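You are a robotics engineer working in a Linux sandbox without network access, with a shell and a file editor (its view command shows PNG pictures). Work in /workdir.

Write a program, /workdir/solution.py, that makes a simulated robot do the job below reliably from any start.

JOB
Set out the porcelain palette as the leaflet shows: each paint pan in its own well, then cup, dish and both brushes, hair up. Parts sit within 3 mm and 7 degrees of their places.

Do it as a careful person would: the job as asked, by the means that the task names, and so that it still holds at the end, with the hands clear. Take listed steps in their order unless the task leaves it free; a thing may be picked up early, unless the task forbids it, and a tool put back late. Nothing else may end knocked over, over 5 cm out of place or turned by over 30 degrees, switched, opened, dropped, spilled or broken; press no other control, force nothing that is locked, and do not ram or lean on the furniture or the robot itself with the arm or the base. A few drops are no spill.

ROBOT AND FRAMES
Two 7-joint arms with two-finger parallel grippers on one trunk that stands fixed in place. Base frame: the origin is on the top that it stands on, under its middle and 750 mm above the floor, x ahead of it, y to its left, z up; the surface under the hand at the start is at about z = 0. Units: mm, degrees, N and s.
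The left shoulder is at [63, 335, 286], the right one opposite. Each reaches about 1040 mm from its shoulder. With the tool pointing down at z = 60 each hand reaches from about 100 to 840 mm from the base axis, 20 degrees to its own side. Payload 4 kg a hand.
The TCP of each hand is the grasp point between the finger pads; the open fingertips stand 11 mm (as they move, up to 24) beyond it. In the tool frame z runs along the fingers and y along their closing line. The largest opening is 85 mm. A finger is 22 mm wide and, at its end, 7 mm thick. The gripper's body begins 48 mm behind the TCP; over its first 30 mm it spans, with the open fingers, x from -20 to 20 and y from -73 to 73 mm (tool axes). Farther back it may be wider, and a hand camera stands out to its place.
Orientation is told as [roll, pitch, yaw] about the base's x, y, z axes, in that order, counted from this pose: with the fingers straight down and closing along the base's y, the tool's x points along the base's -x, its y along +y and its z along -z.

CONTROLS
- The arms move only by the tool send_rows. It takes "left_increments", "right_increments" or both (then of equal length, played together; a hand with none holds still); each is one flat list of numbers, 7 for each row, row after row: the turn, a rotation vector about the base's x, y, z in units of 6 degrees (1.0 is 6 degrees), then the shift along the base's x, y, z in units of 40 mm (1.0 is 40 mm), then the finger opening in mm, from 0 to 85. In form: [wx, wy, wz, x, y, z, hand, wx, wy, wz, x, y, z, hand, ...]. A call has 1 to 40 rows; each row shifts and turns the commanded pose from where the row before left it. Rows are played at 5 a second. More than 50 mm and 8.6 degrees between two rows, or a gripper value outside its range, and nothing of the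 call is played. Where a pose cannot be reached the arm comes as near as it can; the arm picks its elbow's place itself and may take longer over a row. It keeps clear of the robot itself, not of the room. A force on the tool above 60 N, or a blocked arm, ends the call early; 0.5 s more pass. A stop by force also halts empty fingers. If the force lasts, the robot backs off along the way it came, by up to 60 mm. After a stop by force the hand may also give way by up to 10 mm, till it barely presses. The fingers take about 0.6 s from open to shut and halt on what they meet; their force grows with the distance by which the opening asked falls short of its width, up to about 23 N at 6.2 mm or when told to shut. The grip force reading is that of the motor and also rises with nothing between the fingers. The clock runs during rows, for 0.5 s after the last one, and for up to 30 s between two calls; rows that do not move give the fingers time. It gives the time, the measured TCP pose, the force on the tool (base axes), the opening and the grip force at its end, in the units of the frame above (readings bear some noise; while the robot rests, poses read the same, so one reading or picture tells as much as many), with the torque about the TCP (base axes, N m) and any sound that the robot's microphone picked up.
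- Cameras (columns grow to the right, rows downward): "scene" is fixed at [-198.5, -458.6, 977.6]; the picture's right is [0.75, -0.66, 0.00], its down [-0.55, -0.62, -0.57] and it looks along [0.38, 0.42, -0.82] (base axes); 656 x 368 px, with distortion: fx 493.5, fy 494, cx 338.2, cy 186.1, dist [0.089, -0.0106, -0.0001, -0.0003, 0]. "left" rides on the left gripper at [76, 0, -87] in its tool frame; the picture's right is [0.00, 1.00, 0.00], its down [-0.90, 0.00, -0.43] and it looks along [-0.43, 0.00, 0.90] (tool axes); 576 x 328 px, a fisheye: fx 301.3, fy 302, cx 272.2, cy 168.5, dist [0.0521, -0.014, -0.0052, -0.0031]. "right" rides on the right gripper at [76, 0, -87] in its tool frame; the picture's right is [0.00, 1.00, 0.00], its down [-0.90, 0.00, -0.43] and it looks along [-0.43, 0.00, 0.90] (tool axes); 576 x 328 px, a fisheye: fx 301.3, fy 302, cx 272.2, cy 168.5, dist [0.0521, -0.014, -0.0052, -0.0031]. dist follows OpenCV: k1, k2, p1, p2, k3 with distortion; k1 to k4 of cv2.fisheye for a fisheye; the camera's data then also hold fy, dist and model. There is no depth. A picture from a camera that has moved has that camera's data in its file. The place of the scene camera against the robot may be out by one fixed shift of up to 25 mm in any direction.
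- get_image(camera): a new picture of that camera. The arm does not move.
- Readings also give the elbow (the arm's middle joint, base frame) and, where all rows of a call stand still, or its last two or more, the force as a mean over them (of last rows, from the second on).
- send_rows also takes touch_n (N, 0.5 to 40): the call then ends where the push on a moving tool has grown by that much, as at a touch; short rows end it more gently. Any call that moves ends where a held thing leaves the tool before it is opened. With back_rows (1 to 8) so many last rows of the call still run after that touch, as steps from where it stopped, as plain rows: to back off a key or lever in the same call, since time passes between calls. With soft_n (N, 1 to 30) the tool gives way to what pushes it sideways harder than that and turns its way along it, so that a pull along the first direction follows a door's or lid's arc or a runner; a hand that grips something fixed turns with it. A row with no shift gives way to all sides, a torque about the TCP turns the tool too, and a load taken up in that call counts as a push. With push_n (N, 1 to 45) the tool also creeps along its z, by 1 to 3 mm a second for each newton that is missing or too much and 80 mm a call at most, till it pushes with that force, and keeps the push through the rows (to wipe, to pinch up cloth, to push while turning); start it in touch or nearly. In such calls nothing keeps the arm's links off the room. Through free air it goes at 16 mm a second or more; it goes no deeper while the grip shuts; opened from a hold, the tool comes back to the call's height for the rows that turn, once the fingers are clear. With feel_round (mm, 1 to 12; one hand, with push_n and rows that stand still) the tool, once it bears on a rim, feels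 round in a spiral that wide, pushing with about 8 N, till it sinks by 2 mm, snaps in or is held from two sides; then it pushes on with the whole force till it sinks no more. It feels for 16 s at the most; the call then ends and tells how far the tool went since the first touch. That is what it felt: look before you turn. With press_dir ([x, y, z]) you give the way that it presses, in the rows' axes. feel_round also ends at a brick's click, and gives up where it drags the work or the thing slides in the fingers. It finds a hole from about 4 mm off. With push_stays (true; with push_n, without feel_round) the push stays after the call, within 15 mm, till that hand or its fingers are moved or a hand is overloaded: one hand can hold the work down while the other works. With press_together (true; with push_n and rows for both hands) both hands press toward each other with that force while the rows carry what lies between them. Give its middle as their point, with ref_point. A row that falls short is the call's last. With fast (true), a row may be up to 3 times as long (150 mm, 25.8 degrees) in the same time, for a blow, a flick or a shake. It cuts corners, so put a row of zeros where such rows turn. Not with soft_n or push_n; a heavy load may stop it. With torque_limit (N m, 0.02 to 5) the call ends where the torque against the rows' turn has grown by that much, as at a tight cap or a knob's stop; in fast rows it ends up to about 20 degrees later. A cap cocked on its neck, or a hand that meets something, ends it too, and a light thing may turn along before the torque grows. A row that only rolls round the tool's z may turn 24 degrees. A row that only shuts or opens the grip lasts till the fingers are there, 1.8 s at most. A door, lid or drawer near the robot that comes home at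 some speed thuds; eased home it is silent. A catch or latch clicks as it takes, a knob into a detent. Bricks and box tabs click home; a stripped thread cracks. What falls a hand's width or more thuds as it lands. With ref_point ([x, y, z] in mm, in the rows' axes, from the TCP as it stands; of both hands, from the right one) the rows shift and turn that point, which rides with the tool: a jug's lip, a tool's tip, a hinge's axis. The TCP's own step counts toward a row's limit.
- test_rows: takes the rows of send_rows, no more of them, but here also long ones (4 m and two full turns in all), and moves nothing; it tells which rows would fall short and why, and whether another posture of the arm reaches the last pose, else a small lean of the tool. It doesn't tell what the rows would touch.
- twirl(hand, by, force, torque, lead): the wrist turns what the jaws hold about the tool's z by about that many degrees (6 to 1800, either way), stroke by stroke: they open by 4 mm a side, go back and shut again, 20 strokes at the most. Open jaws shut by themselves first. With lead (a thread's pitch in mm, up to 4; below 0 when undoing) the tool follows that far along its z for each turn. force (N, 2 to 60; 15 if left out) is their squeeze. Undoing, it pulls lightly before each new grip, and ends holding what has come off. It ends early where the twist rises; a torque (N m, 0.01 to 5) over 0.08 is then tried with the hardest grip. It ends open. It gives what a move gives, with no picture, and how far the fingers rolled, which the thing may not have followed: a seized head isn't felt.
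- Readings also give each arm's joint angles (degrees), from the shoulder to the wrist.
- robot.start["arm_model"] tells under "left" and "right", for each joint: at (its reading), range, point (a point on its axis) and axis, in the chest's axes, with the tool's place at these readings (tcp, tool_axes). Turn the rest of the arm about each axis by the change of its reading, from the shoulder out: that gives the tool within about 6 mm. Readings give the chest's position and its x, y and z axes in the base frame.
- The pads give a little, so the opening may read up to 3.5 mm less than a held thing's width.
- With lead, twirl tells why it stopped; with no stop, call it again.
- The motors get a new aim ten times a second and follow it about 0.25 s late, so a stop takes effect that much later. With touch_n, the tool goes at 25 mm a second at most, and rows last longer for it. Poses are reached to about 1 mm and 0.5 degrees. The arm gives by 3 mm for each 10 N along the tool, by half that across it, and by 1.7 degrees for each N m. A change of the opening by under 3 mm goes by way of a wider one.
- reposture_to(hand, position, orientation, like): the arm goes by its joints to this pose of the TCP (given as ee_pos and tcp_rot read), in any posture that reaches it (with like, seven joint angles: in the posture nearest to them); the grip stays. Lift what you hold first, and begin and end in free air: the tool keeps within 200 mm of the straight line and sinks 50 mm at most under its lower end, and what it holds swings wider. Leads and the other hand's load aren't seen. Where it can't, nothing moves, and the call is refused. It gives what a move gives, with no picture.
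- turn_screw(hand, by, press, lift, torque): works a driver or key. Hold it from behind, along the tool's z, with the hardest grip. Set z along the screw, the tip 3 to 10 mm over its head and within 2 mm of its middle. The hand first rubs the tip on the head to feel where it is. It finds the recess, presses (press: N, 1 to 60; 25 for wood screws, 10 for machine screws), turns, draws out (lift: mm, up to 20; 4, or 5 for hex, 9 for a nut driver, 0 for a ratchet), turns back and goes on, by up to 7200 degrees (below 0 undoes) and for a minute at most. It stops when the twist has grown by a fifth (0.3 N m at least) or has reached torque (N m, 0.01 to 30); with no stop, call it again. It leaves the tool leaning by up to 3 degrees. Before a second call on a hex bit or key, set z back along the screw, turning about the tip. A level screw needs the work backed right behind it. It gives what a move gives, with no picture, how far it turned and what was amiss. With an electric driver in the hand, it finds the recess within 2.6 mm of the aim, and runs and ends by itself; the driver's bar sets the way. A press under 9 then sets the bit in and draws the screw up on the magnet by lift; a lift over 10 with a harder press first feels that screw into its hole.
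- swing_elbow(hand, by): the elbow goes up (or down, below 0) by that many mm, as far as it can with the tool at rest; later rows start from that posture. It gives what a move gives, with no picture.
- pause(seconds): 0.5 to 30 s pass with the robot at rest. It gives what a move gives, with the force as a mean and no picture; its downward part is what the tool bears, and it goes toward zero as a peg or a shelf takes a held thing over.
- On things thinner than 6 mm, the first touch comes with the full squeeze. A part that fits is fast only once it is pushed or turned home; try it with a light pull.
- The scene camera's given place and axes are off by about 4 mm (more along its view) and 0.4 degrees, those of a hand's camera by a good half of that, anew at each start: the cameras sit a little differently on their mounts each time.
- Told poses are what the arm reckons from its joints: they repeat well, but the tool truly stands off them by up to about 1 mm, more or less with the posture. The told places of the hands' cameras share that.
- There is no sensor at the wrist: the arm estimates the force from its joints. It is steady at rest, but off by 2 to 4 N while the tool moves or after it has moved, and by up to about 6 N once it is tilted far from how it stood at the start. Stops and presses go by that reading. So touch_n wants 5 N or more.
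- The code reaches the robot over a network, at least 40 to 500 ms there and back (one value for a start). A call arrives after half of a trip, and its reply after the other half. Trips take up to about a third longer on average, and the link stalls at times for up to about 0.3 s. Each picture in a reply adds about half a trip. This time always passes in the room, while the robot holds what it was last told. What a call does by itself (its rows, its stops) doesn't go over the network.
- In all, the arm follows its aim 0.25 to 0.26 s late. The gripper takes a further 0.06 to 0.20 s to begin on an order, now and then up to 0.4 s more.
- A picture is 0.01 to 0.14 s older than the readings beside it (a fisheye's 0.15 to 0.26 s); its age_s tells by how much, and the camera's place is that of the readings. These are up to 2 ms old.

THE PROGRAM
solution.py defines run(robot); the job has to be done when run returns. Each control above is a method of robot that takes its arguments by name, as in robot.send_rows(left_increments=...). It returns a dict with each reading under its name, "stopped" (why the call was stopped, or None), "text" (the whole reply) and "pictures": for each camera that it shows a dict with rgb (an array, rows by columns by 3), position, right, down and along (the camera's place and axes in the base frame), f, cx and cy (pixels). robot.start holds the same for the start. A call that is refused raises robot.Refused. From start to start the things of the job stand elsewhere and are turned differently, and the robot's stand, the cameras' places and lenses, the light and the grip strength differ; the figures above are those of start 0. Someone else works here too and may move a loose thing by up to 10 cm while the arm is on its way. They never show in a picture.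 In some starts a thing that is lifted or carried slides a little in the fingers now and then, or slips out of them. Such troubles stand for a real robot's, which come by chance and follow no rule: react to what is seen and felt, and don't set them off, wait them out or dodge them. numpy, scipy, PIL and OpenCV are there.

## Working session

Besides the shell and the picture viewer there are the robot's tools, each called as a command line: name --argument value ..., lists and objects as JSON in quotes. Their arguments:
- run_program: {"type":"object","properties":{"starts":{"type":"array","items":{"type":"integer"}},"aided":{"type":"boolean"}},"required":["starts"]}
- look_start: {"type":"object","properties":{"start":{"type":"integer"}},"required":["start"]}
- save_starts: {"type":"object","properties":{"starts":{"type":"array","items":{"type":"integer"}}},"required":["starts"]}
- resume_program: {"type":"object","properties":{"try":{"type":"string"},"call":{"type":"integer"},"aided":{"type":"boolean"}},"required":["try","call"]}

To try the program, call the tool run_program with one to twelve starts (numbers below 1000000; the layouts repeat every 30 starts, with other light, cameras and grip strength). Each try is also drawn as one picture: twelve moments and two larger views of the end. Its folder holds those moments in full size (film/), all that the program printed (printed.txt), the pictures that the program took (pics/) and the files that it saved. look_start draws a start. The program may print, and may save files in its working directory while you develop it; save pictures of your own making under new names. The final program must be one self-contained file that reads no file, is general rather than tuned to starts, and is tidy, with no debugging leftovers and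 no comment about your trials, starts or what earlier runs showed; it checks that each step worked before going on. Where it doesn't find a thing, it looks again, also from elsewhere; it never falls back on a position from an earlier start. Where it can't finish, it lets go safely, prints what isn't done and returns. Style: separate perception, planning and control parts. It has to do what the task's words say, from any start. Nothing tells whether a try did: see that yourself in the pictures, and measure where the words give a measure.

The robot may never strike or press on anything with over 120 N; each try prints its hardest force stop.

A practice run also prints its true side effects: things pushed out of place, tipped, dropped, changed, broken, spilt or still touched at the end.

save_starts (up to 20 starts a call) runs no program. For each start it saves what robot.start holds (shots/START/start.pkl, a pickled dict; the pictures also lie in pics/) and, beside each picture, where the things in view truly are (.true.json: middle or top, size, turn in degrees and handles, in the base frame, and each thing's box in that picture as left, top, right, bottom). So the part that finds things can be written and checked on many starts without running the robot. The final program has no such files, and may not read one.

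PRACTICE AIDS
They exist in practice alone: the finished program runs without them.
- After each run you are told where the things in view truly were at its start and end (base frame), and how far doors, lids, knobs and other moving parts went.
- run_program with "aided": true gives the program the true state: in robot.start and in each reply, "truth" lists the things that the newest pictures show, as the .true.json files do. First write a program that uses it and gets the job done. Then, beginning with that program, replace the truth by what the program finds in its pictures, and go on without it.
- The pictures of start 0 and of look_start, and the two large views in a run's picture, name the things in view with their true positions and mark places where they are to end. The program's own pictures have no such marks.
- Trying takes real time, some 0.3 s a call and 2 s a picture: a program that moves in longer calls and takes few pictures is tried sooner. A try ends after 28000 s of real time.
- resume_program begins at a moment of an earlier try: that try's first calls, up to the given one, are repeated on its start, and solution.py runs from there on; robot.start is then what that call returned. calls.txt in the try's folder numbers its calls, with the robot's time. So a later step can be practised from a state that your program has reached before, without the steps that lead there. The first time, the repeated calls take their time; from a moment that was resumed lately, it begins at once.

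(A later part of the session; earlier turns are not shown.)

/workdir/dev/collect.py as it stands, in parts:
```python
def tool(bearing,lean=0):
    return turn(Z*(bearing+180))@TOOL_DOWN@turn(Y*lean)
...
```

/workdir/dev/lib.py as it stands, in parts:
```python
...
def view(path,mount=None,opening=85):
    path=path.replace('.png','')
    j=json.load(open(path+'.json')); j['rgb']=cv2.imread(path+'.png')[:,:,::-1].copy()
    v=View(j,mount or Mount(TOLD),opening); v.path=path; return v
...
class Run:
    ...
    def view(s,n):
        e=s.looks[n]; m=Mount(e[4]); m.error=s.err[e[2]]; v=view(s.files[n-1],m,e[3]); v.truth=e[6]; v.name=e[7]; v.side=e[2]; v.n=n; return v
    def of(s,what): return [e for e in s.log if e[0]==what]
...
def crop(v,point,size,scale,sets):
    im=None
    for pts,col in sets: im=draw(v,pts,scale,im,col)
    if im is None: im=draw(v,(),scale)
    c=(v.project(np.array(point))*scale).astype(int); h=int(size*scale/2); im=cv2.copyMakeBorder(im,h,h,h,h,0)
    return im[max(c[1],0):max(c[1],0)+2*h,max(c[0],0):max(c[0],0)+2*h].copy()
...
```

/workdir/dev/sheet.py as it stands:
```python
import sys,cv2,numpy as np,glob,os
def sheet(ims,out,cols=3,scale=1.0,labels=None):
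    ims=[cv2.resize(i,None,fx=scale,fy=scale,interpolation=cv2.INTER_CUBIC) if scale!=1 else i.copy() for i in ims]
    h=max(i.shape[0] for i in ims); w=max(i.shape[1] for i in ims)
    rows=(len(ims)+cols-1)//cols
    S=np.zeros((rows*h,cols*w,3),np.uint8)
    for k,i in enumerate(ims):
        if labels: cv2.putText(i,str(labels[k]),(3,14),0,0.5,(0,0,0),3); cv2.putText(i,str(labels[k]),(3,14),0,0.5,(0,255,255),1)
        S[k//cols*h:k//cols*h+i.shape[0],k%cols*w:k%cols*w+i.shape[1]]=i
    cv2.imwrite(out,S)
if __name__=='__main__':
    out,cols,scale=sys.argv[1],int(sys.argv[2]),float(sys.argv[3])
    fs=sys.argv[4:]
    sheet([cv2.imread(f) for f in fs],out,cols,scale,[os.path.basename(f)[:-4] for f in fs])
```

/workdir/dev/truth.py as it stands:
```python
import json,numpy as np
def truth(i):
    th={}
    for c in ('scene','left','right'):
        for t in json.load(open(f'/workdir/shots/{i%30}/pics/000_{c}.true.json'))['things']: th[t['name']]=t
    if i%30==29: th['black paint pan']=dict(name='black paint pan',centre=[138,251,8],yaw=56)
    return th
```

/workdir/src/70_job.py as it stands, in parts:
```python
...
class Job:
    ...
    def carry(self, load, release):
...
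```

```bash
cd /workdir && cat src/70_job.py dev/hooks.py dev/lib.py; ls runs
```

```text
# ----------------------------------------------------------------------------
# The job
# ----------------------------------------------------------------------------

TRIES_PER_PART = 7
PALETTE_SPREAD = (6, 6, 0.7, 0.12, 0.12, 2)


class Job:
    def __init__(self, robot):
        self.robot = robot
        self.hands = {side: Hand(robot, side) for side in SIDES}
        self.world = None
        self.last_seen = {}

    # Moving about

    def park(self, hand):
        if np.abs(hand.stance - parking_stance(hand.side)).max() > 5:
            self.travel(hand, parking_stance(hand.side), Planner(self.world))
        if hand.elbow_drift() > 90:
            hand.unwind()

    def call_up(self, side):
        """Gives one hand the table to itself."""
        for hand in self.hands.values():
            if hand.side != side or hand.elbow_drift() > 200:
                self.park(hand)
        return self.hands[side]

    def travel(self, hand, goal, planner, opening=None, load=None, then=()):
        """Takes a hand to a stance by a clear route, from which it can go on to further stances."""
        balls = hand_balls(max(hand.width, opening or 0))
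        balls = balls if load is None else np.r_[balls, load]
        for path in itertools.islice(planner.routes(hand.side, hand.stance, goal, balls), 0, 12, 4):
            if hand.can_follow([*path, *then]):
                stop = hand.move(path, opening, step=40.0 if load is None else 30.0)
                if stop or gap_between(hand.pose, tool_pose(goal)) > 5:
                    raise Setback(f"the {hand.side} hand was held up on its way: {stop}")
                return
        raise OutOfReach(f"the {hand.side} hand has no way there")

    def look_at(self, side, point, height, spin=0.0):
        """A view of a point from one hand's camera, or None if it can't get one."""
        hand, planner = self.call_up(side), Planner(self.world)
        for stance in itertools.islice(planner.viewpoints(side, point, height, spin), 4):
            try:
                self.travel(hand, stance, planner, FULL_OPENING)
                return hand.look()
            except OutOfReach:
                continue
        return None

    # Getting to know the table

    def get_ready(self):
        for hand in sorted(self.hands.values(), key=lambda hand: -SIDES[hand.side] * hand.stance[1]):
            above = np.r_[hand.stance[:2] - (20, 0), max(hand.stance[2], 380), hand.stance[3:]]
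            hand.move([above, np.r_[400, SIDES[hand.side] * 320, 420, above[3:]]])
            hand.unwind()
        views = self.survey(0.0)
        self.world = lay_of_the_land(views)
        if self.world is None:
            views += self.survey(60.0)
            self.world = lay_of_the_land(views)
        if self.world is None:
            raise Setback("the palette or the leaflet is nowhere to be seen")
        for side in reversed(SIDES):
            self.calibrate_camera(side)
        for view in views:
            self.world.take_in(view)
        for name in self.world.missing():
            self.locate(name)

    def survey(self, higher):
        views = []
        for hand in self.hands.values():
            for stance in survey_stances(hand.side):
                hand.move([raised(stance, higher)])
                views.append(hand.look())
            hand.move([parking_stance(hand.side)])
        return views

    def calibrate_camera(self, side):
        world = self.world
        for height in (235.0, 275.0):
            views = [self.look_at(side, place_of(world.palette), height, spin) for spin in (-95, 0, 95)]
            views = [view for view in views if view is not None]
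            if len(views) < 2:
                continue
            found = find_palette(views, world.table, world.screens())
            guesses = [world.palette, world.palette @ turn(Z * 180)] + [found] * (found is not None)
            fit, error = max((calibrate(views, guess, world.screens()) for guess in guesses),
                             key=lambda result: result[0].support)
            if fit.support > 0.4:
                world.palette, self.hands[side].mount.error = levelled(fit.pose), error
                return
        raise Setback(f"the {side} camera gets no clear view of the palette")

    def locate(self, name):
        """The part of that name, looked for from many places if it isn't known; None if it is lost."""
        world = self.world
        points = search_points(world.table, self.last_seen.get(name))
        for point, spin in zip(points, itertools.cycle((0, 70, 0, -70))):
            if world.part_named(name) is not None:
                break
            view = self.look_at("left" if point[1] > 0 else "right", point, 300.0, spin)
            if view is not None:
                world.take_in(view)
        return world.part_named(name)

    def sight_palette(self, view, blockers=()):
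        """The palette's pose as a view shows it, or None if it isn't where it was."""
        world = self.world
        fit = fit_pose(view, PALETTE, world.palette, PALETTE_SPREAD, (10, 5, 2.5, 2), [*world.screens(), *blockers])
        if fit.agreeing < 25 or fit.support < 0.35:
            return None
        world.palette = levelled(fit.pose)
        return fit.pose

    # Handling one part

    def set_out(self, name):
        """Brings one part into its seat, starting anew after each setback."""
        refused = []
        for _ in range(TRIES_PER_PART):
            try:
                part = self.locate(name)
                if part is None:
                    break
                self.last_seen[name] = place_of(part.pose)
                if self.transfer(name, part, refused):
                    return
            except Setback as setback:
                print(f"{name}: {setback}")
                self.recover()

    def choose(self, name, part, refused):
        """A grasp and a release for a part, and its goal if that is a halt on the table."""
        planner = Planner(self.world, part)
        now = {side: hand.stance for side, hand in self.hands.items()}

        def allowed(grasps):
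            return [grasp for grasp in grasps if not any(
                side == grasp.side and np.abs(stance - grasp.stance).max() < 6 for side, stance in refused)]

        seat = self.world.seat(name)
        for grasp, release in planner.transfers(allowed(planner.grasps(part, now)), part.kind, seat):
            return grasp, release, None
        grasps = allowed(planner.grasps(part, now, deep=True))[:6]
        for spot in itertools.islice(planner.free_spots(part.kind, (part.pose + seat)[:3, 3] / 2), 300):
            for grasp, release in planner.transfers(grasps, part.kind, spot)[:1]:
                waiting = Part(part.kind, spot, part.name, 0.0)
                if planner.transfers(planner.grasps(waiting, now), part.kind, seat):
                    return grasp, release, spot
        raise Setback("no hand can take it to its place")

    def transfer(self, name, part, refused):
        """Picks a part up and puts it into its seat, or nearer to it; tells whether it is seated."""
        for _ in range(4):
            grasp, release, halt = self.choose(name, part, refused)
            hand = self.call_up(grasp.side)
            hover = backed_off(grasp.stance, HOVER_DISTANCE)
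            if part.seen_from < CLOSE_VIEW and part in self.in_sight and np.abs(hover - hand.stance).max() < 12:
                break
            try:
                self.travel(hand, hover, Planner(self.world), grasp.opening, then=[grasp.stance])
            except OutOfReach:
                refused.append((grasp.side, grasp.stance))
                continue
            self.in_sight = self.world.take_in(hand.look())
            if part not in self.in_sight:
                self.world.forget(part)
                raise Setback("it isn't where it was seen")
            if self.world.part_named(name) is not part:
                raise Setback("close up, it has another colour")
        else:
            raise Setback("no hand gets to it")
        self.in_sight = []
        load = self.pick_up(hand, part, grasp)
        self.carry(load, release)
        if halt is not None:
            self.set_down(load, release)
            return False
        self.insert(load, name)
        return True

    def pick_up(self, hand, part, grasp):
        if hand.move([backed_off(grasp.stance, 45)], grasp.opening, settle=0):
            raise Setback("something is in the way")
        if hand.move_to_touch(grasp.stance, 5.0, 9) and gap_between(hand.pose, tool_pose(grasp.stance)) > 2.5:
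            raise Setback("the fingers met something on their way down")
        hand.set_fingers(0.0)
        if not -4 < hand.width - grasp.width < 2:
            raise Setback(f"the fingers closed to {hand.width:.1f} mm")
        view = hand.look()
        held = inverse(view.tool) @ part.pose
        load = Load(hand, part, grasp.width, centred(held, part.kind))
        fit = load.fit(view, (2, 1, 0.2, 0.1, 0.1, 0.5))
        self.note("gripped", view, load, fit)
        load.held = inverse(view.tool) @ fit.pose
        return load

    def carry(self, load, release):
        hand, kind = load.hand, load.part.kind
        lift = CARRY_HEIGHT + (kind is BRUSH) * 20
        stop = hand.move([raised(hand.stance, lift)], step=15.0, settle=0)
        if stop or not load.is_there():
            raise Setback(f"it slipped from the fingers: {stop}")
        self.travel(hand, raised(release, lift - WELL_FLOOR), Planner(self.world, load.part),
                    load=load_balls(kind, load.held), then=[release])
        if not load.is_there():
            raise Setback("it slipped from the fingers")

    def set_down(self, load, release):
        hand = load.hand
        hand.move([raised(release, 8)], step=15.0, settle=0)
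        hand.move_to_touch(raised(release, -4), 1.5, 6)
        load.part.pose = levelled(hand.pose @ load.held) if load.part.kind is not BRUSH else hand.pose @ load.held
        self.let_go(load)

    def let_go(self, load):
        hand = load.hand
        hand.set_fingers(release_opening(load.width))
        stance = hand.stance
        hand.move([backed_off(stance, 12), retreat_from(stance)], step=20.0)

    def insert(self, load, name):
        hand, kind = load.hand, load.part.kind
        depth = SOCKET_TOP - SOCKET_FLOOR if kind is BRUSH else PALETTE_TOP - WELL_FLOOR
        seat = self.world.seat(name)
        for attempt in range(3):
            hand.move([raised(load.stance_for(seat), depth + 8)], step=15.0, settle=2)
            view = hand.look()
            fit = load.fit(view, (2, 1, 1.5, 0.3, 3, 0.5))
            self.note("over seat", view, load, fit)
            load.held = inverse(view.tool) @ fit.pose
            palette = self.sight_palette(view, [kind.box(fit.pose, 3)])
            if palette is None:
                raise Setback("the palette isn't where it was")
            seat = palette @ SEATS[name][1]
            target = load.stance_for(seat)
            hand.move([raised(target, depth + 8), raised(target, depth + 3)], step=5.0)
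            hand.move_to_touch(raised(target, -5), 2.0 if kind is BRUSH else 1.5, 6)
            self.note("touch", hand.stance - target)
            if hand.stance[2] - target[2] > depth / 2:
                hand.feel_for_hole(3.5)
                self.note("felt", hand.stance - target, hand.reply["stopped"])
            if not load.is_there():
                raise Setback("it slipped from the fingers")
            if hand.stance[2] - target[2] < depth / 2:
                break
            hand.move([raised(hand.stance, 8)], step=5.0, settle=0)
        else:
            raise Setback("it doesn't go into its seat")
        self.let_go(load)
        self.world.forget(load.part)
        self.world.placed.append(name)
        self.note("placed", hand.look(), name)

    def note(self, *facts):
        pass

    def recover(self):
        for hand in self.hands.values():
            if hand.stance[2] < 120:
                hand.set_fingers(max(hand.width + 9, 30.0) if hand.asked_opening == 0 else hand.asked_opening)
                hand.move([raised(hand.stance, 70)], step=20.0)

    def carry_out(self):
        self.in_sight = []
        self.get_ready()
        for name in SEATS:
            self.set_out(name)
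        for hand in self.hands.values():
            self.park(hand)


class OutOfReach(Setback):
    """The arm can't make a move that was planned."""


def levelled(pose):
    return flat_pose(*pose[:2, 3], 0, yaw_of(pose))


def lay_of_the_land(views):
    table = find_table(views)
    leaflet = None if table is None else find_leaflet(views, table)
    palette = None if leaflet is None else find_palette(views, table, [leaflet_box(leaflet), *fixed_robot_boxes()])
    return None if palette is None else World(table, leaflet, palette)


def centred(held, kind):
    """A part's pose in the tool once the closing fingers have centred and squared it."""
    across = held[1, :3].copy()
    if kind is BRUSH:
        across[2] = 0
    elif kind is CUP:
        across[2] = 0
    else:
        across = np.round(across)
    now = held[:3, :3] @ unit(across)
    grip = carry(held, Z * (BRUSH_GRIP_AT if kind is BRUSH else 0))
    square = turn(unit(np.cross(now, Y)) * angle_between(now, Y))
    return shift(grip[0], 0, grip[2]) @ square @ shift(*-grip) @ held


@dataclass
class Load:
    """A part in a hand."""
    hand: Hand
    part: Part
    width: float
    held: np.ndarray

    def is_there(self):
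        return self.hand.width > self.width - 4.5

    def fit(self, view, spread):
        pivot = view.tool @ shift(z=fingertip(self.width) - 5)
        return fit_pose(view, self.part.kind, view.tool @ self.held, spread, (8, 4, 2.5), pivot=pivot)

    def stance_for(self, goal):
        """The stance near the present one that puts the part at a goal."""
        now = self.hand.stance
        if self.part.kind is BRUSH:
            return stance_of(upright_brush_tool(goal, self.held, now[3]), self.hand.side)
        turns = self.part.kind.same_at
        if self.part.kind is CUP:
            turns = [yaw_of(inverse(goal) @ self.hand.pose @ self.held)]
        poses = [goal @ turn(Z * angle) @ inverse(self.held) for angle in turns]
        stance = min((stance_of(pose, self.hand.side) for pose in poses), key=lambda stance: abs(stance[3] - now[3]))
        stance[:3] += place_of(goal) - place_of(tool_pose(stance) @ self.held)
        return stance


def run(robot):
    Job(robot).carry_out()

# ---- dev hooks
import pickle as _pk, time as _time
_LOG=[]; _STATE={'n':0,'truth':None,'t':0}
np.set_printoptions(suppress=True,precision=2,linewidth=220)
_look=Hand.look
def _look2(self):
    r=self.robot.get_image(camera=self.side); _STATE['n']+=1
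    v=View(r["pictures"][self.side],self.mount,self.width); v.n=_STATE['n']; v.truth=r.get('truth'); v.opening=self.width; v.side=self.side
    _LOG.append(('look',v.n,self.side,self.width,self.mount.told,self.mount.error.copy(),v.truth,_STATE.get('name')))
    return v
Hand.look=_look2
_send=Hand.send
def _send2(self,rows,**o):
    s=_send(self,rows,**o); _STATE['t']=self.reply['time_s']
    if s and 'touch_n' not in o and 'push_n' not in o: print('   STOP',self.side,_STATE['t'],s,self.stance,self.width)
    return s
Hand.send=_send2
_cf=Hand.can_follow
def _cf2(self,path):
    ok=_cf(self,path)
    if not ok: print('   cannot follow',self.side,self.stance,np.array(path).round().tolist())
    return ok
Hand.can_follow=_cf2
_unw=Hand.unwind
def _unw2(self):
    print('   unwind',self.side,round(self.elbow_drift())); _unw(self)
Hand.unwind=_unw2
def _six(a,b):
    d=inverse(a)@b; return np.r_[d[:3,3],Rotation.from_matrix(d[:3,:3]).as_rotvec(degrees=True)]
def _note(self,what,*f):
    if what in('gripped','over seat'):
        v,load,fit=f; new=inverse(v.tool)@fit.pose
        print('  ',what,'pic',v.n,'w',load.hand.width,'d',(new-load.held)[:3,3],turn_between(load.held,new),fit.agreeing,fit.in_view,'drift',round(load.hand.elbow_drift()))
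        _LOG.append((what,v.n,load.part.kind.name,load.held.copy(),new,self.world.palette.copy(),list(self.world.placed)))
    elif what=='placed':
        _LOG.append((what,f[0].n,f[1],self.world.palette.copy(),list(self.world.placed)))
    else: print('  ',what,*[x[:50] if isinstance(x,str) else x for x in f])
Job.note=_note
_pick=Job.pick_up
def _pick2(self,hand,part,grasp):
    print('   pick',hand.side,grasp.stance,grasp.opening,'pic',_STATE['n']); _LOG.append(('pick',_STATE['n'],part.kind.name,part.pose.copy())); return _pick(self,hand,part,grasp)
Job.pick_up=_pick2
_so=Job.set_out
def _so2(self,name,*a):
    print(name,_STATE['t']); _STATE['name']=name; return _so(self,name,*a)
Job.set_out=_so2
_cal=calibrate
def calibrate(views,palette,blockers):
    fit,e=_cal(views,palette,blockers); print('   cal',len(views),fit.agreeing,fit.in_view,fit.pose[:3,3],round(yaw_of(fit.pose),2),_six(np.eye(4),e)); return fit,e
_sp=Job.sight_palette
def _sp2(self,view,blockers=()):
    old=self.world.palette; f=fit_pose(view,PALETTE,old,PALETTE_SPREAD,(10,5,2.5,2),[*self.world.screens(),*blockers]); print('   pal',f.agreeing,f.in_view,_six(old,f.pose)); return _sp(self,view,blockers)
Job.sight_palette=_sp2
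_co=Job.carry_out
def _co2(self):
    try: _co(self)
    finally:
        w=self.world
        _pk.dump((_LOG,w and (w.table,w.leaflet,w.palette)),open('log.pkl','wb')); print('END',_STATE['t'],w and len(w.placed),'cpu',round(_time.process_time()))
        print('\n'*40)
Job.carry_out=_co2
import glob,json,sys,time,pickle
sys.path.insert(0,'/workdir/dev')
exec(''.join(open(f).read() for f in sorted(glob.glob('/workdir/src/*.py'))),globals())
from truth import truth
from sheet import sheet
np.set_printoptions(suppress=True,precision=2,linewidth=200)
TOLD=make_pose((76,0,-87),Rotation.from_matrix(np.array([[0,1,0],[-.9042,0,-.427],[-.427,0,.9042]]).T).as_matrix())
def view(path,mount=None,opening=85):
    path=path.replace('.png','')
    j=json.load(open(path+'.json')); j['rgb']=cv2.imread(path+'.png')[:,:,::-1].copy()
    v=View(j,mount or Mount(TOLD),opening); v.path=path; return v
def draw(v,pts=(),scale=1,im=None,col=(255,0,0)):
    if im is None: im=cv2.resize(v.rgb[:,:,::-1].astype(np.uint8),None,fx=scale,fy=scale,interpolation=cv2.INTER_CUBIC)
    if len(pts):
        for p in v.project(np.array(pts).reshape(-1,3)): cv2.circle(im,tuple(int(round(a*16)) for a in (p+.5)*scale-.5),10,col,-1,16,4)
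    return im
def box_points(b,n=25):
    P=[]
    for ax in range(3):
        for s in itertools.product((1,-1),(1,-1)):
            for t in np.linspace(-1,1,n):
                q=list(s); q.insert(ax,t); P.append(np.array(q)*b.half)
    return carry(b.pose,P)
def outline_points(v,kind,pose): return carry(pose,shape_of(kind,carry(inverse(pose),v.eye))[0][:,0])
class Run:
    def __init__(s,d):
        d='/workdir/runs/'+d; s.d=d; s.log,s.room=pickle.load(open(d+'/log.pkl','rb'))
        s.files=[f for f in sorted(glob.glob(d+'/pics/*.png'),key=lambda f:int(f.split('/')[-1].split('_')[0])) if '/000_' not in f and 'scene' not in f]
        s.looks={e[1]:e for e in s.log if e[0]=='look'}
        s.err={e[2]:e[5] for e in s.looks.values()}
    def view(s,n):
        e=s.looks[n]; m=Mount(e[4]); m.error=s.err[e[2]]; v=view(s.files[n-1],m,e[3]); v.truth=e[6]; v.name=e[7]; v.side=e[2]; v.n=n; return v
    def of(s,what): return [e for e in s.log if e[0]==what]
KINDS={k.name:k for k in (PAN,CUP,DISH,BRUSH)}
def crop(v,point,size,scale,sets):
    im=None
    for pts,col in sets: im=draw(v,pts,scale,im,col)
    if im is None: im=draw(v,(),scale)
    c=(v.project(np.array(point))*scale).astype(int); h=int(size*scale/2); im=cv2.copyMakeBorder(im,h,h,h,h,0)
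    return im[max(c[1],0):max(c[1],0)+2*h,max(c[0],0):max(c[0],0)+2*h].copy()
def six(a,b):
    d=inverse(a)@b; return np.r_[d[:3,3],Rotation.from_matrix(d[:3,:3]).as_rotvec(degrees=True)]
003_start3
004_start3
005_start3
006_start0
006_start1
006_start10
006_start11
006_start13
006_start14
006_start21
006_start24
006_start25
006_start29
006_start5
006_start8
007_start0
007_start3
```

```bash
cd /workdir && cat > dev/t_x.py <<'E'
from lib import *
R=Run('007_start0')
e=R.of('over seat')
for x in e[:3]+e[-3:]:
    v=R.view(x[1]); print(x[1],v.name,v.side)
v=R.view(e[5][1])
print(json.dumps(v.truth)[:3000])
print([ (x[1],x[2]) for x in R.of('placed')])
E
python3 dev/t_x.py; cat runs/007_start0/printed.txt | head -120
```

```text
19 yellow pan left
26 orange pan right
30 red pan left
105 dish right
106 dish right
107 dish right
[{"name": "porcelain palette", "centre": [374.0, -24.0, 23.0], "size": [260.0, 175.0, 46.0], "yaw": 75.0, "tilt": 0, "foot_top_z": [0.0, 46.0]}, {"name": "yellow paint pan", "centre": [356.0, -125.0, 17.0], "size": [21.0, 32.0, 16.0], "yaw": -105.0, "tilt": 0, "foot_top_z": [10.0, 25.0]}, {"name": "orange paint pan", "centre": [367.0, -86.0, 17.0], "size": [21.0, 32.0, 16.0], "yaw": 76.0, "tilt": 0, "foot_top_z": [10.0, 25.0]}, {"name": "red paint pan", "centre": [376.0, -47.0, 17.0], "size": [21.0, 32.0, 16.0], "yaw": 76.0, "tilt": 0, "foot_top_z": [10.0, 25.0]}, {"name": "pink paint pan", "centre": [387.0, -6.0, 17.0], "size": [21.0, 32.0, 16.0], "yaw": 76.0, "tilt": 0, "foot_top_z": [10.0, 25.0]}, {"name": "purple paint pan", "centre": [398.0, 33.0, 17.0], "size": [21.0, 32.0, 16.0], "yaw": -105.0, "tilt": 0, "foot_top_z": [10.0, 25.0]}, {"name": "blue paint pan", "centre": [408.0, 72.0, 30.0], "size": [21.0, 32.0, 16.0], "yaw": -105.0, "tilt":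 0, "foot_top_z": [22.0, 37.0]}, {"name": "teal paint pan", "centre": [396.0, 193.0, 8.0], "size": [21.0, 32.0, 16.0], "yaw": 62.0, "tilt": 0, "foot_top_z": [0.0, 16.0]}, {"name": "green paint pan", "centre": [443.0, -467.0, 8.0], "size": [21.0, 32.0, 16.0], "yaw": 114.0, "tilt": 0, "foot_top_z": [0.0, 16.0]}, {"name": "ochre paint pan", "centre": [224.0, -169.0, 8.0], "size": [21.0, 32.0, 16.0], "yaw": 96.0, "tilt": 0, "foot_top_z": [0.0, 16.0]}, {"name": "brown paint pan", "centre": [439.0, -212.0, 8.0], "size": [21.0, 32.0, 16.0], "yaw": 144.0, "tilt": 0, "foot_top_z": [0.0, 16.0]}, {"name": "grey paint pan", "centre": [449.0, 154.0, 8.0], "size": [21.0, 32.0, 16.0], "yaw": 91.0, "tilt": 0, "foot_top_z": [0.0, 16.0]}, {"name": "black paint pan", "centre": [76.0, 241.0, 8.0], "size": [21.0, 32.0, 16.0], "yaw": -14.0, "tilt": 0, "foot_top_z": [0.0, 16.0]}, {"name": "water cup", "centre": [431.0, 393.0, 25.0], "size": [50.0, 50.0, 50.0], "yaw": 83.0, "tilt": 0, "foot_top_z": [0.0, 50.0]}, {"name": "mixing dish", "centre": [326.0, 269.0, 10.0], "size": [50.0, 50.0, 20.0], "yaw": 39.0, "tilt": 0, "foot_top_z": [0.0, 20.0]}, {"name": "red mop brush", "centre": [360.0, -406.0, 20.0], "size": [11.0, 11.0, 178.0], "yaw": -98.0, "tilt": 90, "foot_top_z": [14.0, 26.0]}]
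[(20, 'yellow pan'), (27, 'orange pan'), (31, 'red pan'), (35, 'pink pan'), (39, 'purple pan'), (43, 'blue pan'), (47, 'teal pan'), (51, 'green pan'), (55, 'ochre pan'), (59, 'brown pan'), (63, 'grey pan'), (102, 'cup')]
   unwind right 32
   unwind left 22
   cal 3 883 1346 [374.34 -24.59  -0.04] 75.59 [ 0.68  0.8  -3.93  0.55  0.09  0.03]
   cal 3 465 1337 [374.21 -24.77  -0.03] -104.42 [ 0.55 -1.33 -3.56  0.15  0.15  0.06]
   cal 3 883 1346 [374.34 -24.59  -0.04] 75.59 [ 0.68  0.8  -3.93  0.55  0.09  0.03]
   cal 3 1219 1315 [372.61 -24.48   0.02] 75.91 [-1.07 -0.59  1.58  0.15 -0.05 -0.  ]
   cal 3 500 1316 [372.49 -24.55   0.02] -104.09 [-1.08 -0.76  1.8   0.13 -0.06 -0.01]
   cal 3 1220 1315 [372.61 -24.48   0.02] 75.92 [-1.08 -0.6   1.58  0.15 -0.05 -0.01]
yellow pan 106.4
   pick left [ 133.69 -196.69   31.5    32.02    0.  ] 43.0 pic 17
   gripped pic 18 w 20.7 d [ 0.24 -0.69  0.08] [ 0.    0.02 -0.2 ] 37 50 drift 68
   over seat pic 19 w 20.7 d [ 0.03 -0.11  0.92] [-0.    0.05 -0.04] 37 50 drift 23
   pal 205 221 [0.32 0.95 0.06 0.09 0.06 0.02]
   touch [ 0.08 -0.22  5.25  0.    0.03]
   felt [ 2.58  0.88 -1.05  0.11  0.13] stopped in row 2 (left hand): it sank and bears ag
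orange pan 146.4
   pick right [181.64  78.21  31.5   66.3    0.  ] 43.0 pic 21
orange pan: the fingers closed to 0.0 mm
orange pan: it isn't where it was seen
   pick right [238.44 147.86  31.5   67.91   0.  ] 43.0 pic 24
   gripped pic 25 w 20.7 d [ 0.07  0.3  -0.02] [-0.   -0.01  0.1 ] 22 50 drift 125
   over seat pic 26 w 20.7 d [0.35 0.13 1.08] [ 0.01  1.59 -0.09] 28 50 drift 55
   pal 127 219 [-0.31 -1.39 -0.27 -0.09  0.1  -0.35]
   touch [-0.52 -0.12  5.72 -0.01  0.04]
   felt [-1.02  0.58 -0.28  0.09  0.34] stopped in row 2 (right hand): it sank and bears a
red pan 215.9
   pick left [223.98 -80.18  31.5  -56.97   0.  ] 43.0 pic 28
   gripped pic 29 w 20.7 d [-0.29 -0.6   0.  ] [-0.   -0.   -0.04] 25 50 drift 7
   over seat pic 30 w 20.7 d [-0.07 -0.42  0.63] [-0.01  0.78 -0.1 ] 33 37 drift 26
   pal 253 274 [0.31 0.3  0.27 0.05 0.09 0.35]
   touch [-0.09  0.36  5.57 -0.11  0.26]
   felt [ 1.51  0.06 -0.73  0.09  1.06] stopped in row 2 (left hand): it sank and bears ag
pink pan 250.0
   pick left [432.23 256.15  31.5  -83.52   0.  ] 43.0 pic 32
   gripped pic 33 w 20.7 d [-1.57 -0.23 -0.01] [0.   0.   0.11] 20 50 drift 24
   over seat pic 34 w 20.7 d [ 0.74 -0.27  0.64] [ 0.02  1.72 -0.14] 30 50 drift 38
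   pal 250 261 [ 0.16 -0.    0.33  0.02  0.07  0.05]
   touch [ 0.65 -0.34  5.44 -0.05  0.09]
   felt [ 3.45 -0.14 -0.26 -0.05  0.39] stopped in row 2 (left hand): it sank and bears ag
purple pan 281.4
   pick right [270.55 206.69  31.5   -5.71   0.  ] 43.0 pic 36
   gripped pic 37 w 21.2 d [ 1.36 -0.48  0.04] [-0.    0.01  0.  ] 36 50 drift 81
   over seat pic 38 w 21.2 d [ 0.37 -0.07  0.32] [-0.03  1.83  0.05] 35 50 drift 84
   pal 196 226 [-0.36 -0.51  0.19 -0.03 -0.   -0.32]
   touch [-0.44  0.48  0.53 -0.02  0.11]
blue pan 313.4
   pick right [ 358.27 -258.49   31.5   -23.91    0.  ] 43.0 pic 40
   gripped pic 41 w 21.2 d [-0.73 -0.45  0.02] [-0.    0.01 -0.02] 30 50 drift 49
   over seat pic 42 w 21.2 d [0.51 0.1  0.18] [-0.   2.9 -0.1] 35 50 drift 78
   pal 95 149 [ 0.28  0.48 -0.11  0.01  0.08 -0.15]
   touch [0.24 0.74 1.16 0.2  0.33]
teal pan 340.2
   pick left [396.22 192.88  31.5  -28.37   0.  ] 43.0 pic 44
   gripped pic 45 w 21.2 d [-0.28  0.34  0.03] [-0.    0.01  0.06] 33 50 drift 32
   over seat pic 46 w 21.2 d [-0.77  0.49  0.82] [-0.02 -1.19 -0.09] 36 50 drift 59
   pal 81 91 [-0.42  1.07  0.01 -0.    0.01  0.32]
   touch [-0.34  0.39  6.15 -0.2   0.02]
   felt [ 1.76 -1.51 -0.55 -0.11 -0.08] stopped in row 2 (left hand): it sank and bears ag
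green pan 375.5
   pick right [ 444.18 -467.36   31.5    23.36    0.  ] 43.0 pic 48
   gripped pic 49 w 21.2 d [-0.85  0.23 -0.02] [-0.    0.    0.21] 20 50 drift 25
   over seat pic 50 w 21.2 d [0.61 0.09 0.17] [-0.01  0.92  0.14] 26 50 drift 14
   pal 62 93 [-0.06 -0.67 -0.36  0.    0.03 -0.32]
   touch [-0.14  0.39  0.5   0.12  0.19]
ochre pan 407.3
   pick left [ 223.   -169.42   31.5     8.24    0.  ] 43.0 pic 52
   gripped pic 53 w 21.2 d [ 0.37 -0.65  0.01] [ 0.   0.  -0.1] 23 50 drift 32
   over seat pic 54 w 21.2 d [-0.42 -0.23  0.15] [-0.01 -1.41 -0.03] 35 50 drift 11
   pal 78 91 [-0.16  0.1   0.24 -0.01  0.01  0.4 ]
   touch [ 0.16 -0.99  6.    0.02 -0.  ]
   felt [ 2.46  0.91 -0.4   0.02 -0.  ] stopped in row 2 (left hand): it sank and bears ag
brown pan 444.3
   pick right [ 439.43 -211.68   31.5    53.5     0.  ] 43.0 pic 56
   gripped pic 57 w 21.2 d [-1.14 -0.26  0.02] [-0.    0.    0.05] 20 50 drift 7
   over seat pic 58 w 21.2 d [ 0.71 -0.18 -0.33] [ 0.01  1.22 -0.23] 30 50 drift 73
   pal 44 56 [ 0.57 -0.09  0.08 -0.   -0.04 -0.6 ]
   touch [-0.02  0.64  0.45 -0.15  0.15]
grey pan 475.2
   pick left [448.26 154.94  31.5   -3.95   0.  ] 43.0 pic 60
   gripped pic 61 w 21.2 d [-0.78 -0.42 -0.01] [-0.    0.    0.02] 20 50 drift 20
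   over seat pic 62 w 21.2 d [ 0.81 -0.33  1.03] [ 0.01 -1.25 -0.25] 39 50 drift 18
   pal 34 37 [ 0.06 -0.36  0.57 -0.02  0.04  0.3 ]
   touch [ 1.38 -0.06 -1.17  0.1  -0.02]
black pan 505.8
black pan: it isn't where it was seen
black pan: it isn't where it was seen
   pick right [ 75.09 231.44  27.96  75.06  40.  ] 43.0 pic 66
   gripped pic 67 w 21.2 d [-1.31 -0.82  0.08] [-0.   -0.    0.11] 46 50 drift 171
   unwind right 136
   pick right [270.98 138.77  31.5   89.33   0.  ] 43.0 pic 69
   gripped pic 70 w 20.7 d [-0.59 -0.02  0.03] [0.   0.   0.01] 38 50 drift 87
   over seat pic 71 w 20.7 d [-0.87  0.88  2.34] [ 0.   -0.06  0.08] 46 50 drift 4
   pal 9 9 [-0.32 -0.    0.06 -0.01  0.   -0.03]
black pan: the palette isn't where it was
black pan: it isn't where it was seen
cup 782.8
   pick left [429.86 393.69  49.     1.94   0.  ] 72.0 pic 99
   gripped pic 100 w 49.6 d [0.69 0.91 0.03] [-0.    0.01  0.  ] 21 79 drift 122
   over seat pic 101 w 49.6 d [-0.49 -0.82  2.19] [ 0.08  1.25 -0.01] 61 80 drift 121
   pal 83 84 [1.42 1.83 0.13 0.   0.02 0.4 ]
   touch [ 0.73 -0.16  2.63 -0.1   0.  ]
   felt [-0.17 -0.26 -2.27  2.6   1.3 ] stopped in row 2 (left hand): it sank and bears ag
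dish 830.5
   pick right [327.26 268.2   30.    38.37   0.  ] 72.0 pic 103
   gripped pic 104 w 50.0 d [-0.67 -0.55  0.11] [-0.    0.03 -0.1 ] 49 85 drift 109
   over seat pic 105 w 50.0 d [-1.1   0.55  2.6 ] [ 0.04  1.42 -0.17] 59 86 drift 110
   pal 32 46 [ 0.65 -3.36  0.36  0.   -0.04 -0.42]
   touch [ 0.53  0.22  4.39 -0.22  0.02]
   felt [ 4.83 -7.18  3.09 -0.72  0.22] None
   over seat pic 106 w 50.0 d [-0.09  0.01  0.01] [ 0.01  1.04 -0.07] 62 86 drift 123
   pal 31 59 [ 1.3  -0.18  0.29 -0.01 -0.04 -0.05]
   touch [0.26 0.39 3.85 0.39 0.15]
   felt [-0.54  2.69  2.85  0.99  0.25] None
   over seat pic 107 w 50.0 d [ 0.07  0.01 -0.19] [-0.02  1.02 -0.03] 54 86 drift 134
   pal 33 46 [ 0.83 -0.03  0.14  0.   -0.03  0.03]
   touch [ 0.19 -0.2   3.96 -0.   -0.11]
   felt [-1.61  0.6   3.26 -1.31  0.19] None
dish: it doesn't go into its seat
dish: it isn't where it was seen
   unwind right 141
```

```bash
cd /workdir && cat > dev/t_x.py <<'E'
from lib import *
R=Run('007_start0')
e=R.of('over seat')
ims=[]
for x in [e[0],e[2],e[5],e[9]]:
    v=R.view(x[1]); pose=v.tool@x[3]
    ims.append(crop(v,carry(pose,Z*5),150,5,[]))
cv2.imwrite('view/a.png',np.vstack([np.hstack(ims[:2]),np.hstack(ims[2:])]))
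E
python3 dev/t_x.py
```

```text
(no output)
```

View /workdir/view/a.png

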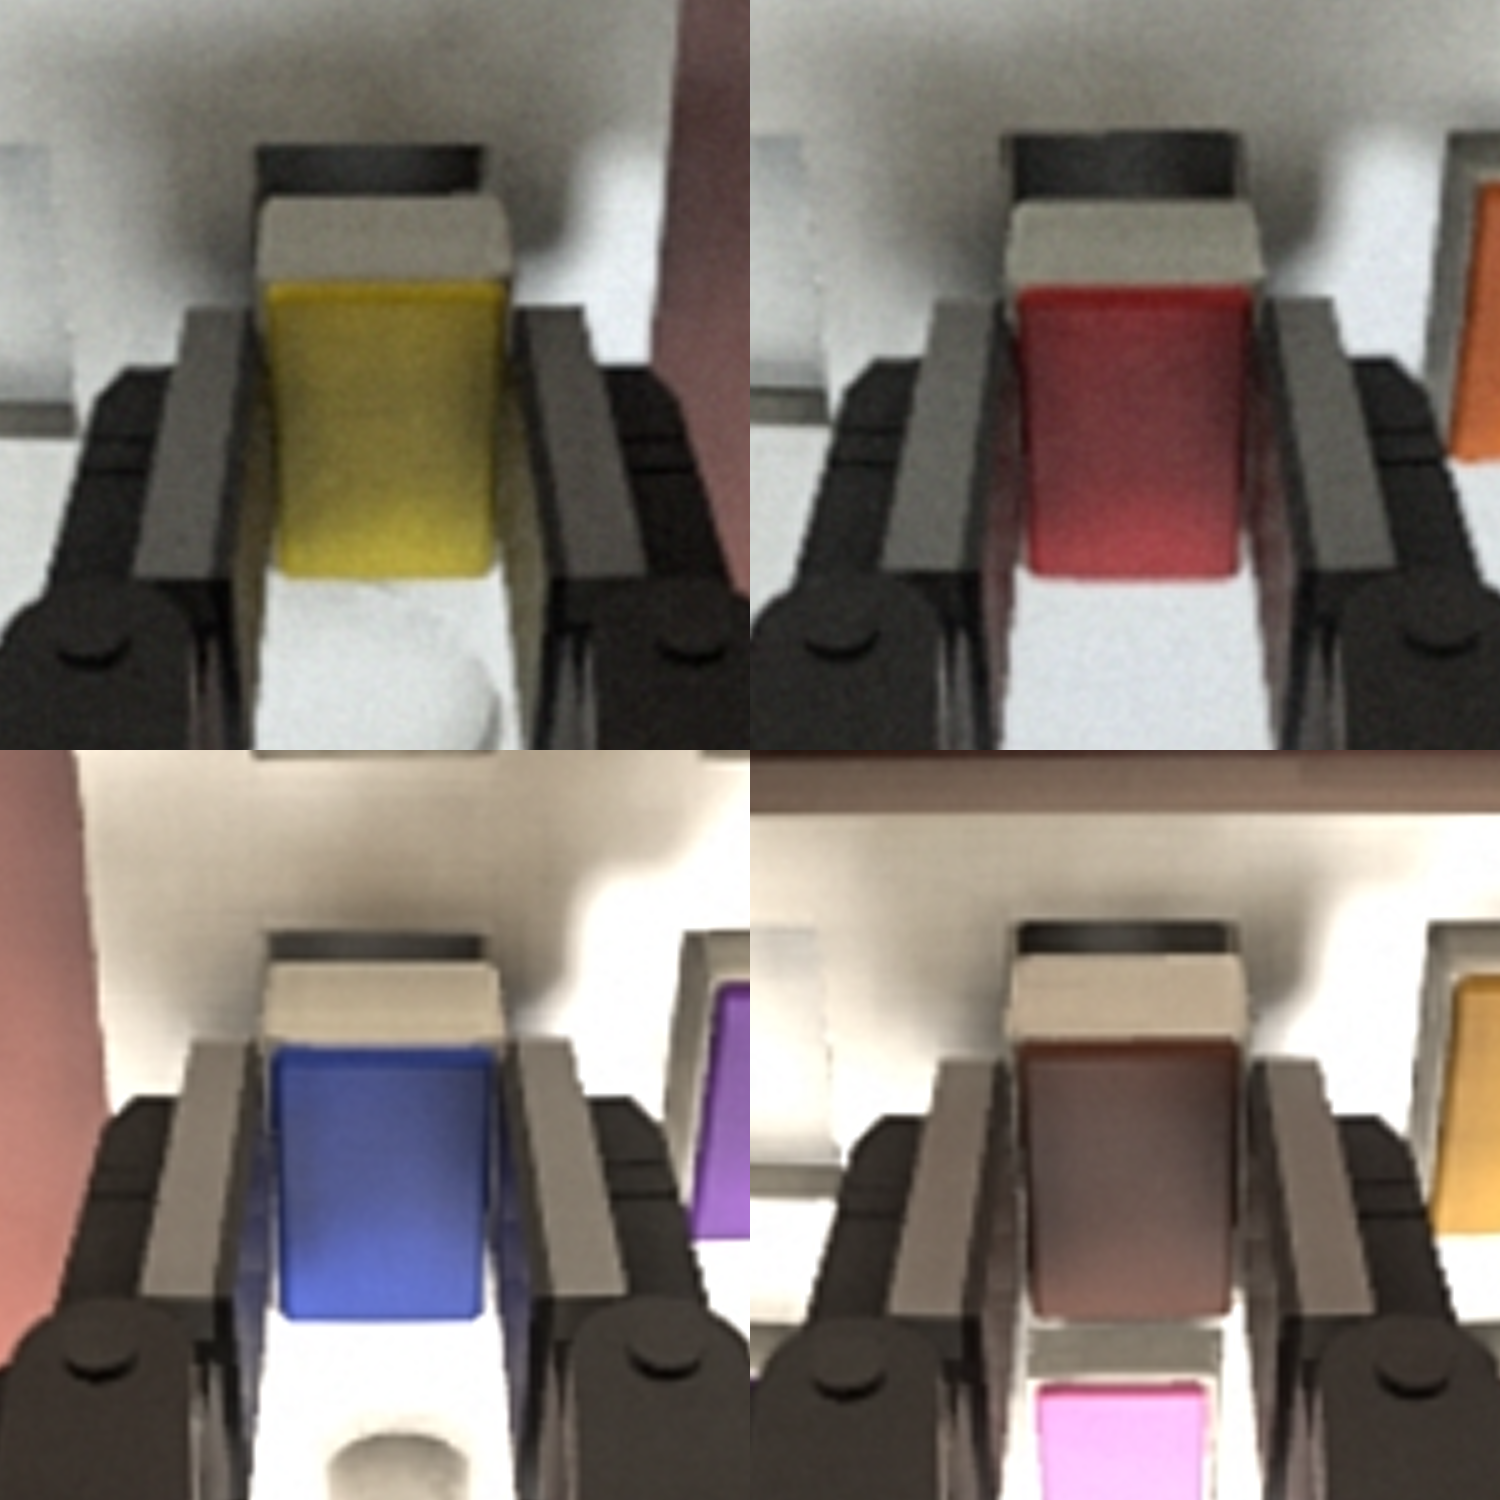

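```bash
cd /workdir && cat > dev/t_x.py <<'E'
from lib import *
ims=[]
for r,ks in (('007_start0',(-4,-1)),('007_start3',(-4,-1))):
    R=Run(r)
    e=R.of('over seat')
    for k in ks:
        x=e[k]; v=R.view(x[1]); pose=v.tool@x[3]; print(v.name,[t for t in v.truth if t['name'] in('mixing dish','water cup','porcelain palette')])
        ims.append(cv2.resize(v.rgb[:,:,::-1].astype(np.uint8)[:,88:488],None,fx=2,fy=2,interpolation=cv2.INTER_CUBIC))
cv2.imwrite('view/a.png',np.vstack([np.hstack(ims[:2]),np.hstack(ims[2:])]))
E
python3 dev/t_x.py
```

```text
cup [{'name': 'porcelain palette', 'centre': [374.0, -24.0, 23.0], 'size': [260.0, 175.0, 46.0], 'yaw': 75.0, 'tilt': 0, 'foot_top_z': [0.0, 46.0]}, {'name': 'water cup', 'centre': [299.0, -100.0, 48.0], 'size': [50.0, 50.0, 50.0], 'yaw': 82.0, 'tilt': 0, 'foot_top_z': [23.0, 73.0]}, {'name': 'mixing dish', 'centre': [326.0, 269.0, 10.0], 'size': [50.0, 50.0, 20.0], 'yaw': 39.0, 'tilt': 0, 'foot_top_z': [0.0, 20.0]}]
dish [{'name': 'porcelain palette', 'centre': [374.0, -24.0, 23.0], 'size': [260.0, 175.0, 46.0], 'yaw': 75.0, 'tilt': 0, 'foot_top_z': [0.0, 46.0]}, {'name': 'water cup', 'centre': [301.0, -101.0, 35.0], 'size': [50.0, 50.0, 50.0], 'yaw': 81.0, 'tilt': 0, 'foot_top_z': [10.0, 60.0]}, {'name': 'mixing dish', 'centre': [322.0, -22.0, 35.0], 'size': [50.0, 50.0, 20.0], 'yaw': 75.0, 'tilt': 1, 'foot_top_z': [25.0, 45.0]}]
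cup [{'name': 'porcelain palette', 'centre': [388.0, 62.0, 23.0], 'size': [260.0, 175.0, 46.0], 'yaw': -91.0, 'tilt': 0, 'foot_top_z': [0.0, 46.0]}, {'name': 'water cup', 'centre': [440.0, 151.0, 47.0], 'size': [50.0, 50.0, 50.0], 'yaw': -78.0, 'tilt': 0, 'foot_top_z': [22.0, 72.0]}, {'name': 'mixing dish', 'centre': [187.0, 217.0, 10.0], 'size': [50.0, 50.0, 20.0], 'yaw': -108.0, 'tilt': 0, 'foot_top_z': [0.0, 20.0]}]
dish [{'name': 'porcelain palette', 'centre': [388.0, 62.0, 23.0], 'size': [260.0, 175.0, 46.0], 'yaw': -91.0, 'tilt': 0, 'foot_top_z': [0.0, 46.0]}, {'name': 'water cup', 'centre': [441.0, 152.0, 35.0], 'size': [50.0, 50.0, 50.0], 'yaw': -77.0, 'tilt': 0, 'foot_top_z': [10.0, 60.0]}, {'name': 'mixing dish', 'centre': [438.0, 86.0, 35.0], 'size': [50.0, 50.0, 20.0], 'yaw': -92.0, 'tilt': 1, 'foot_top_z': [25.0, 45.0]}]
```

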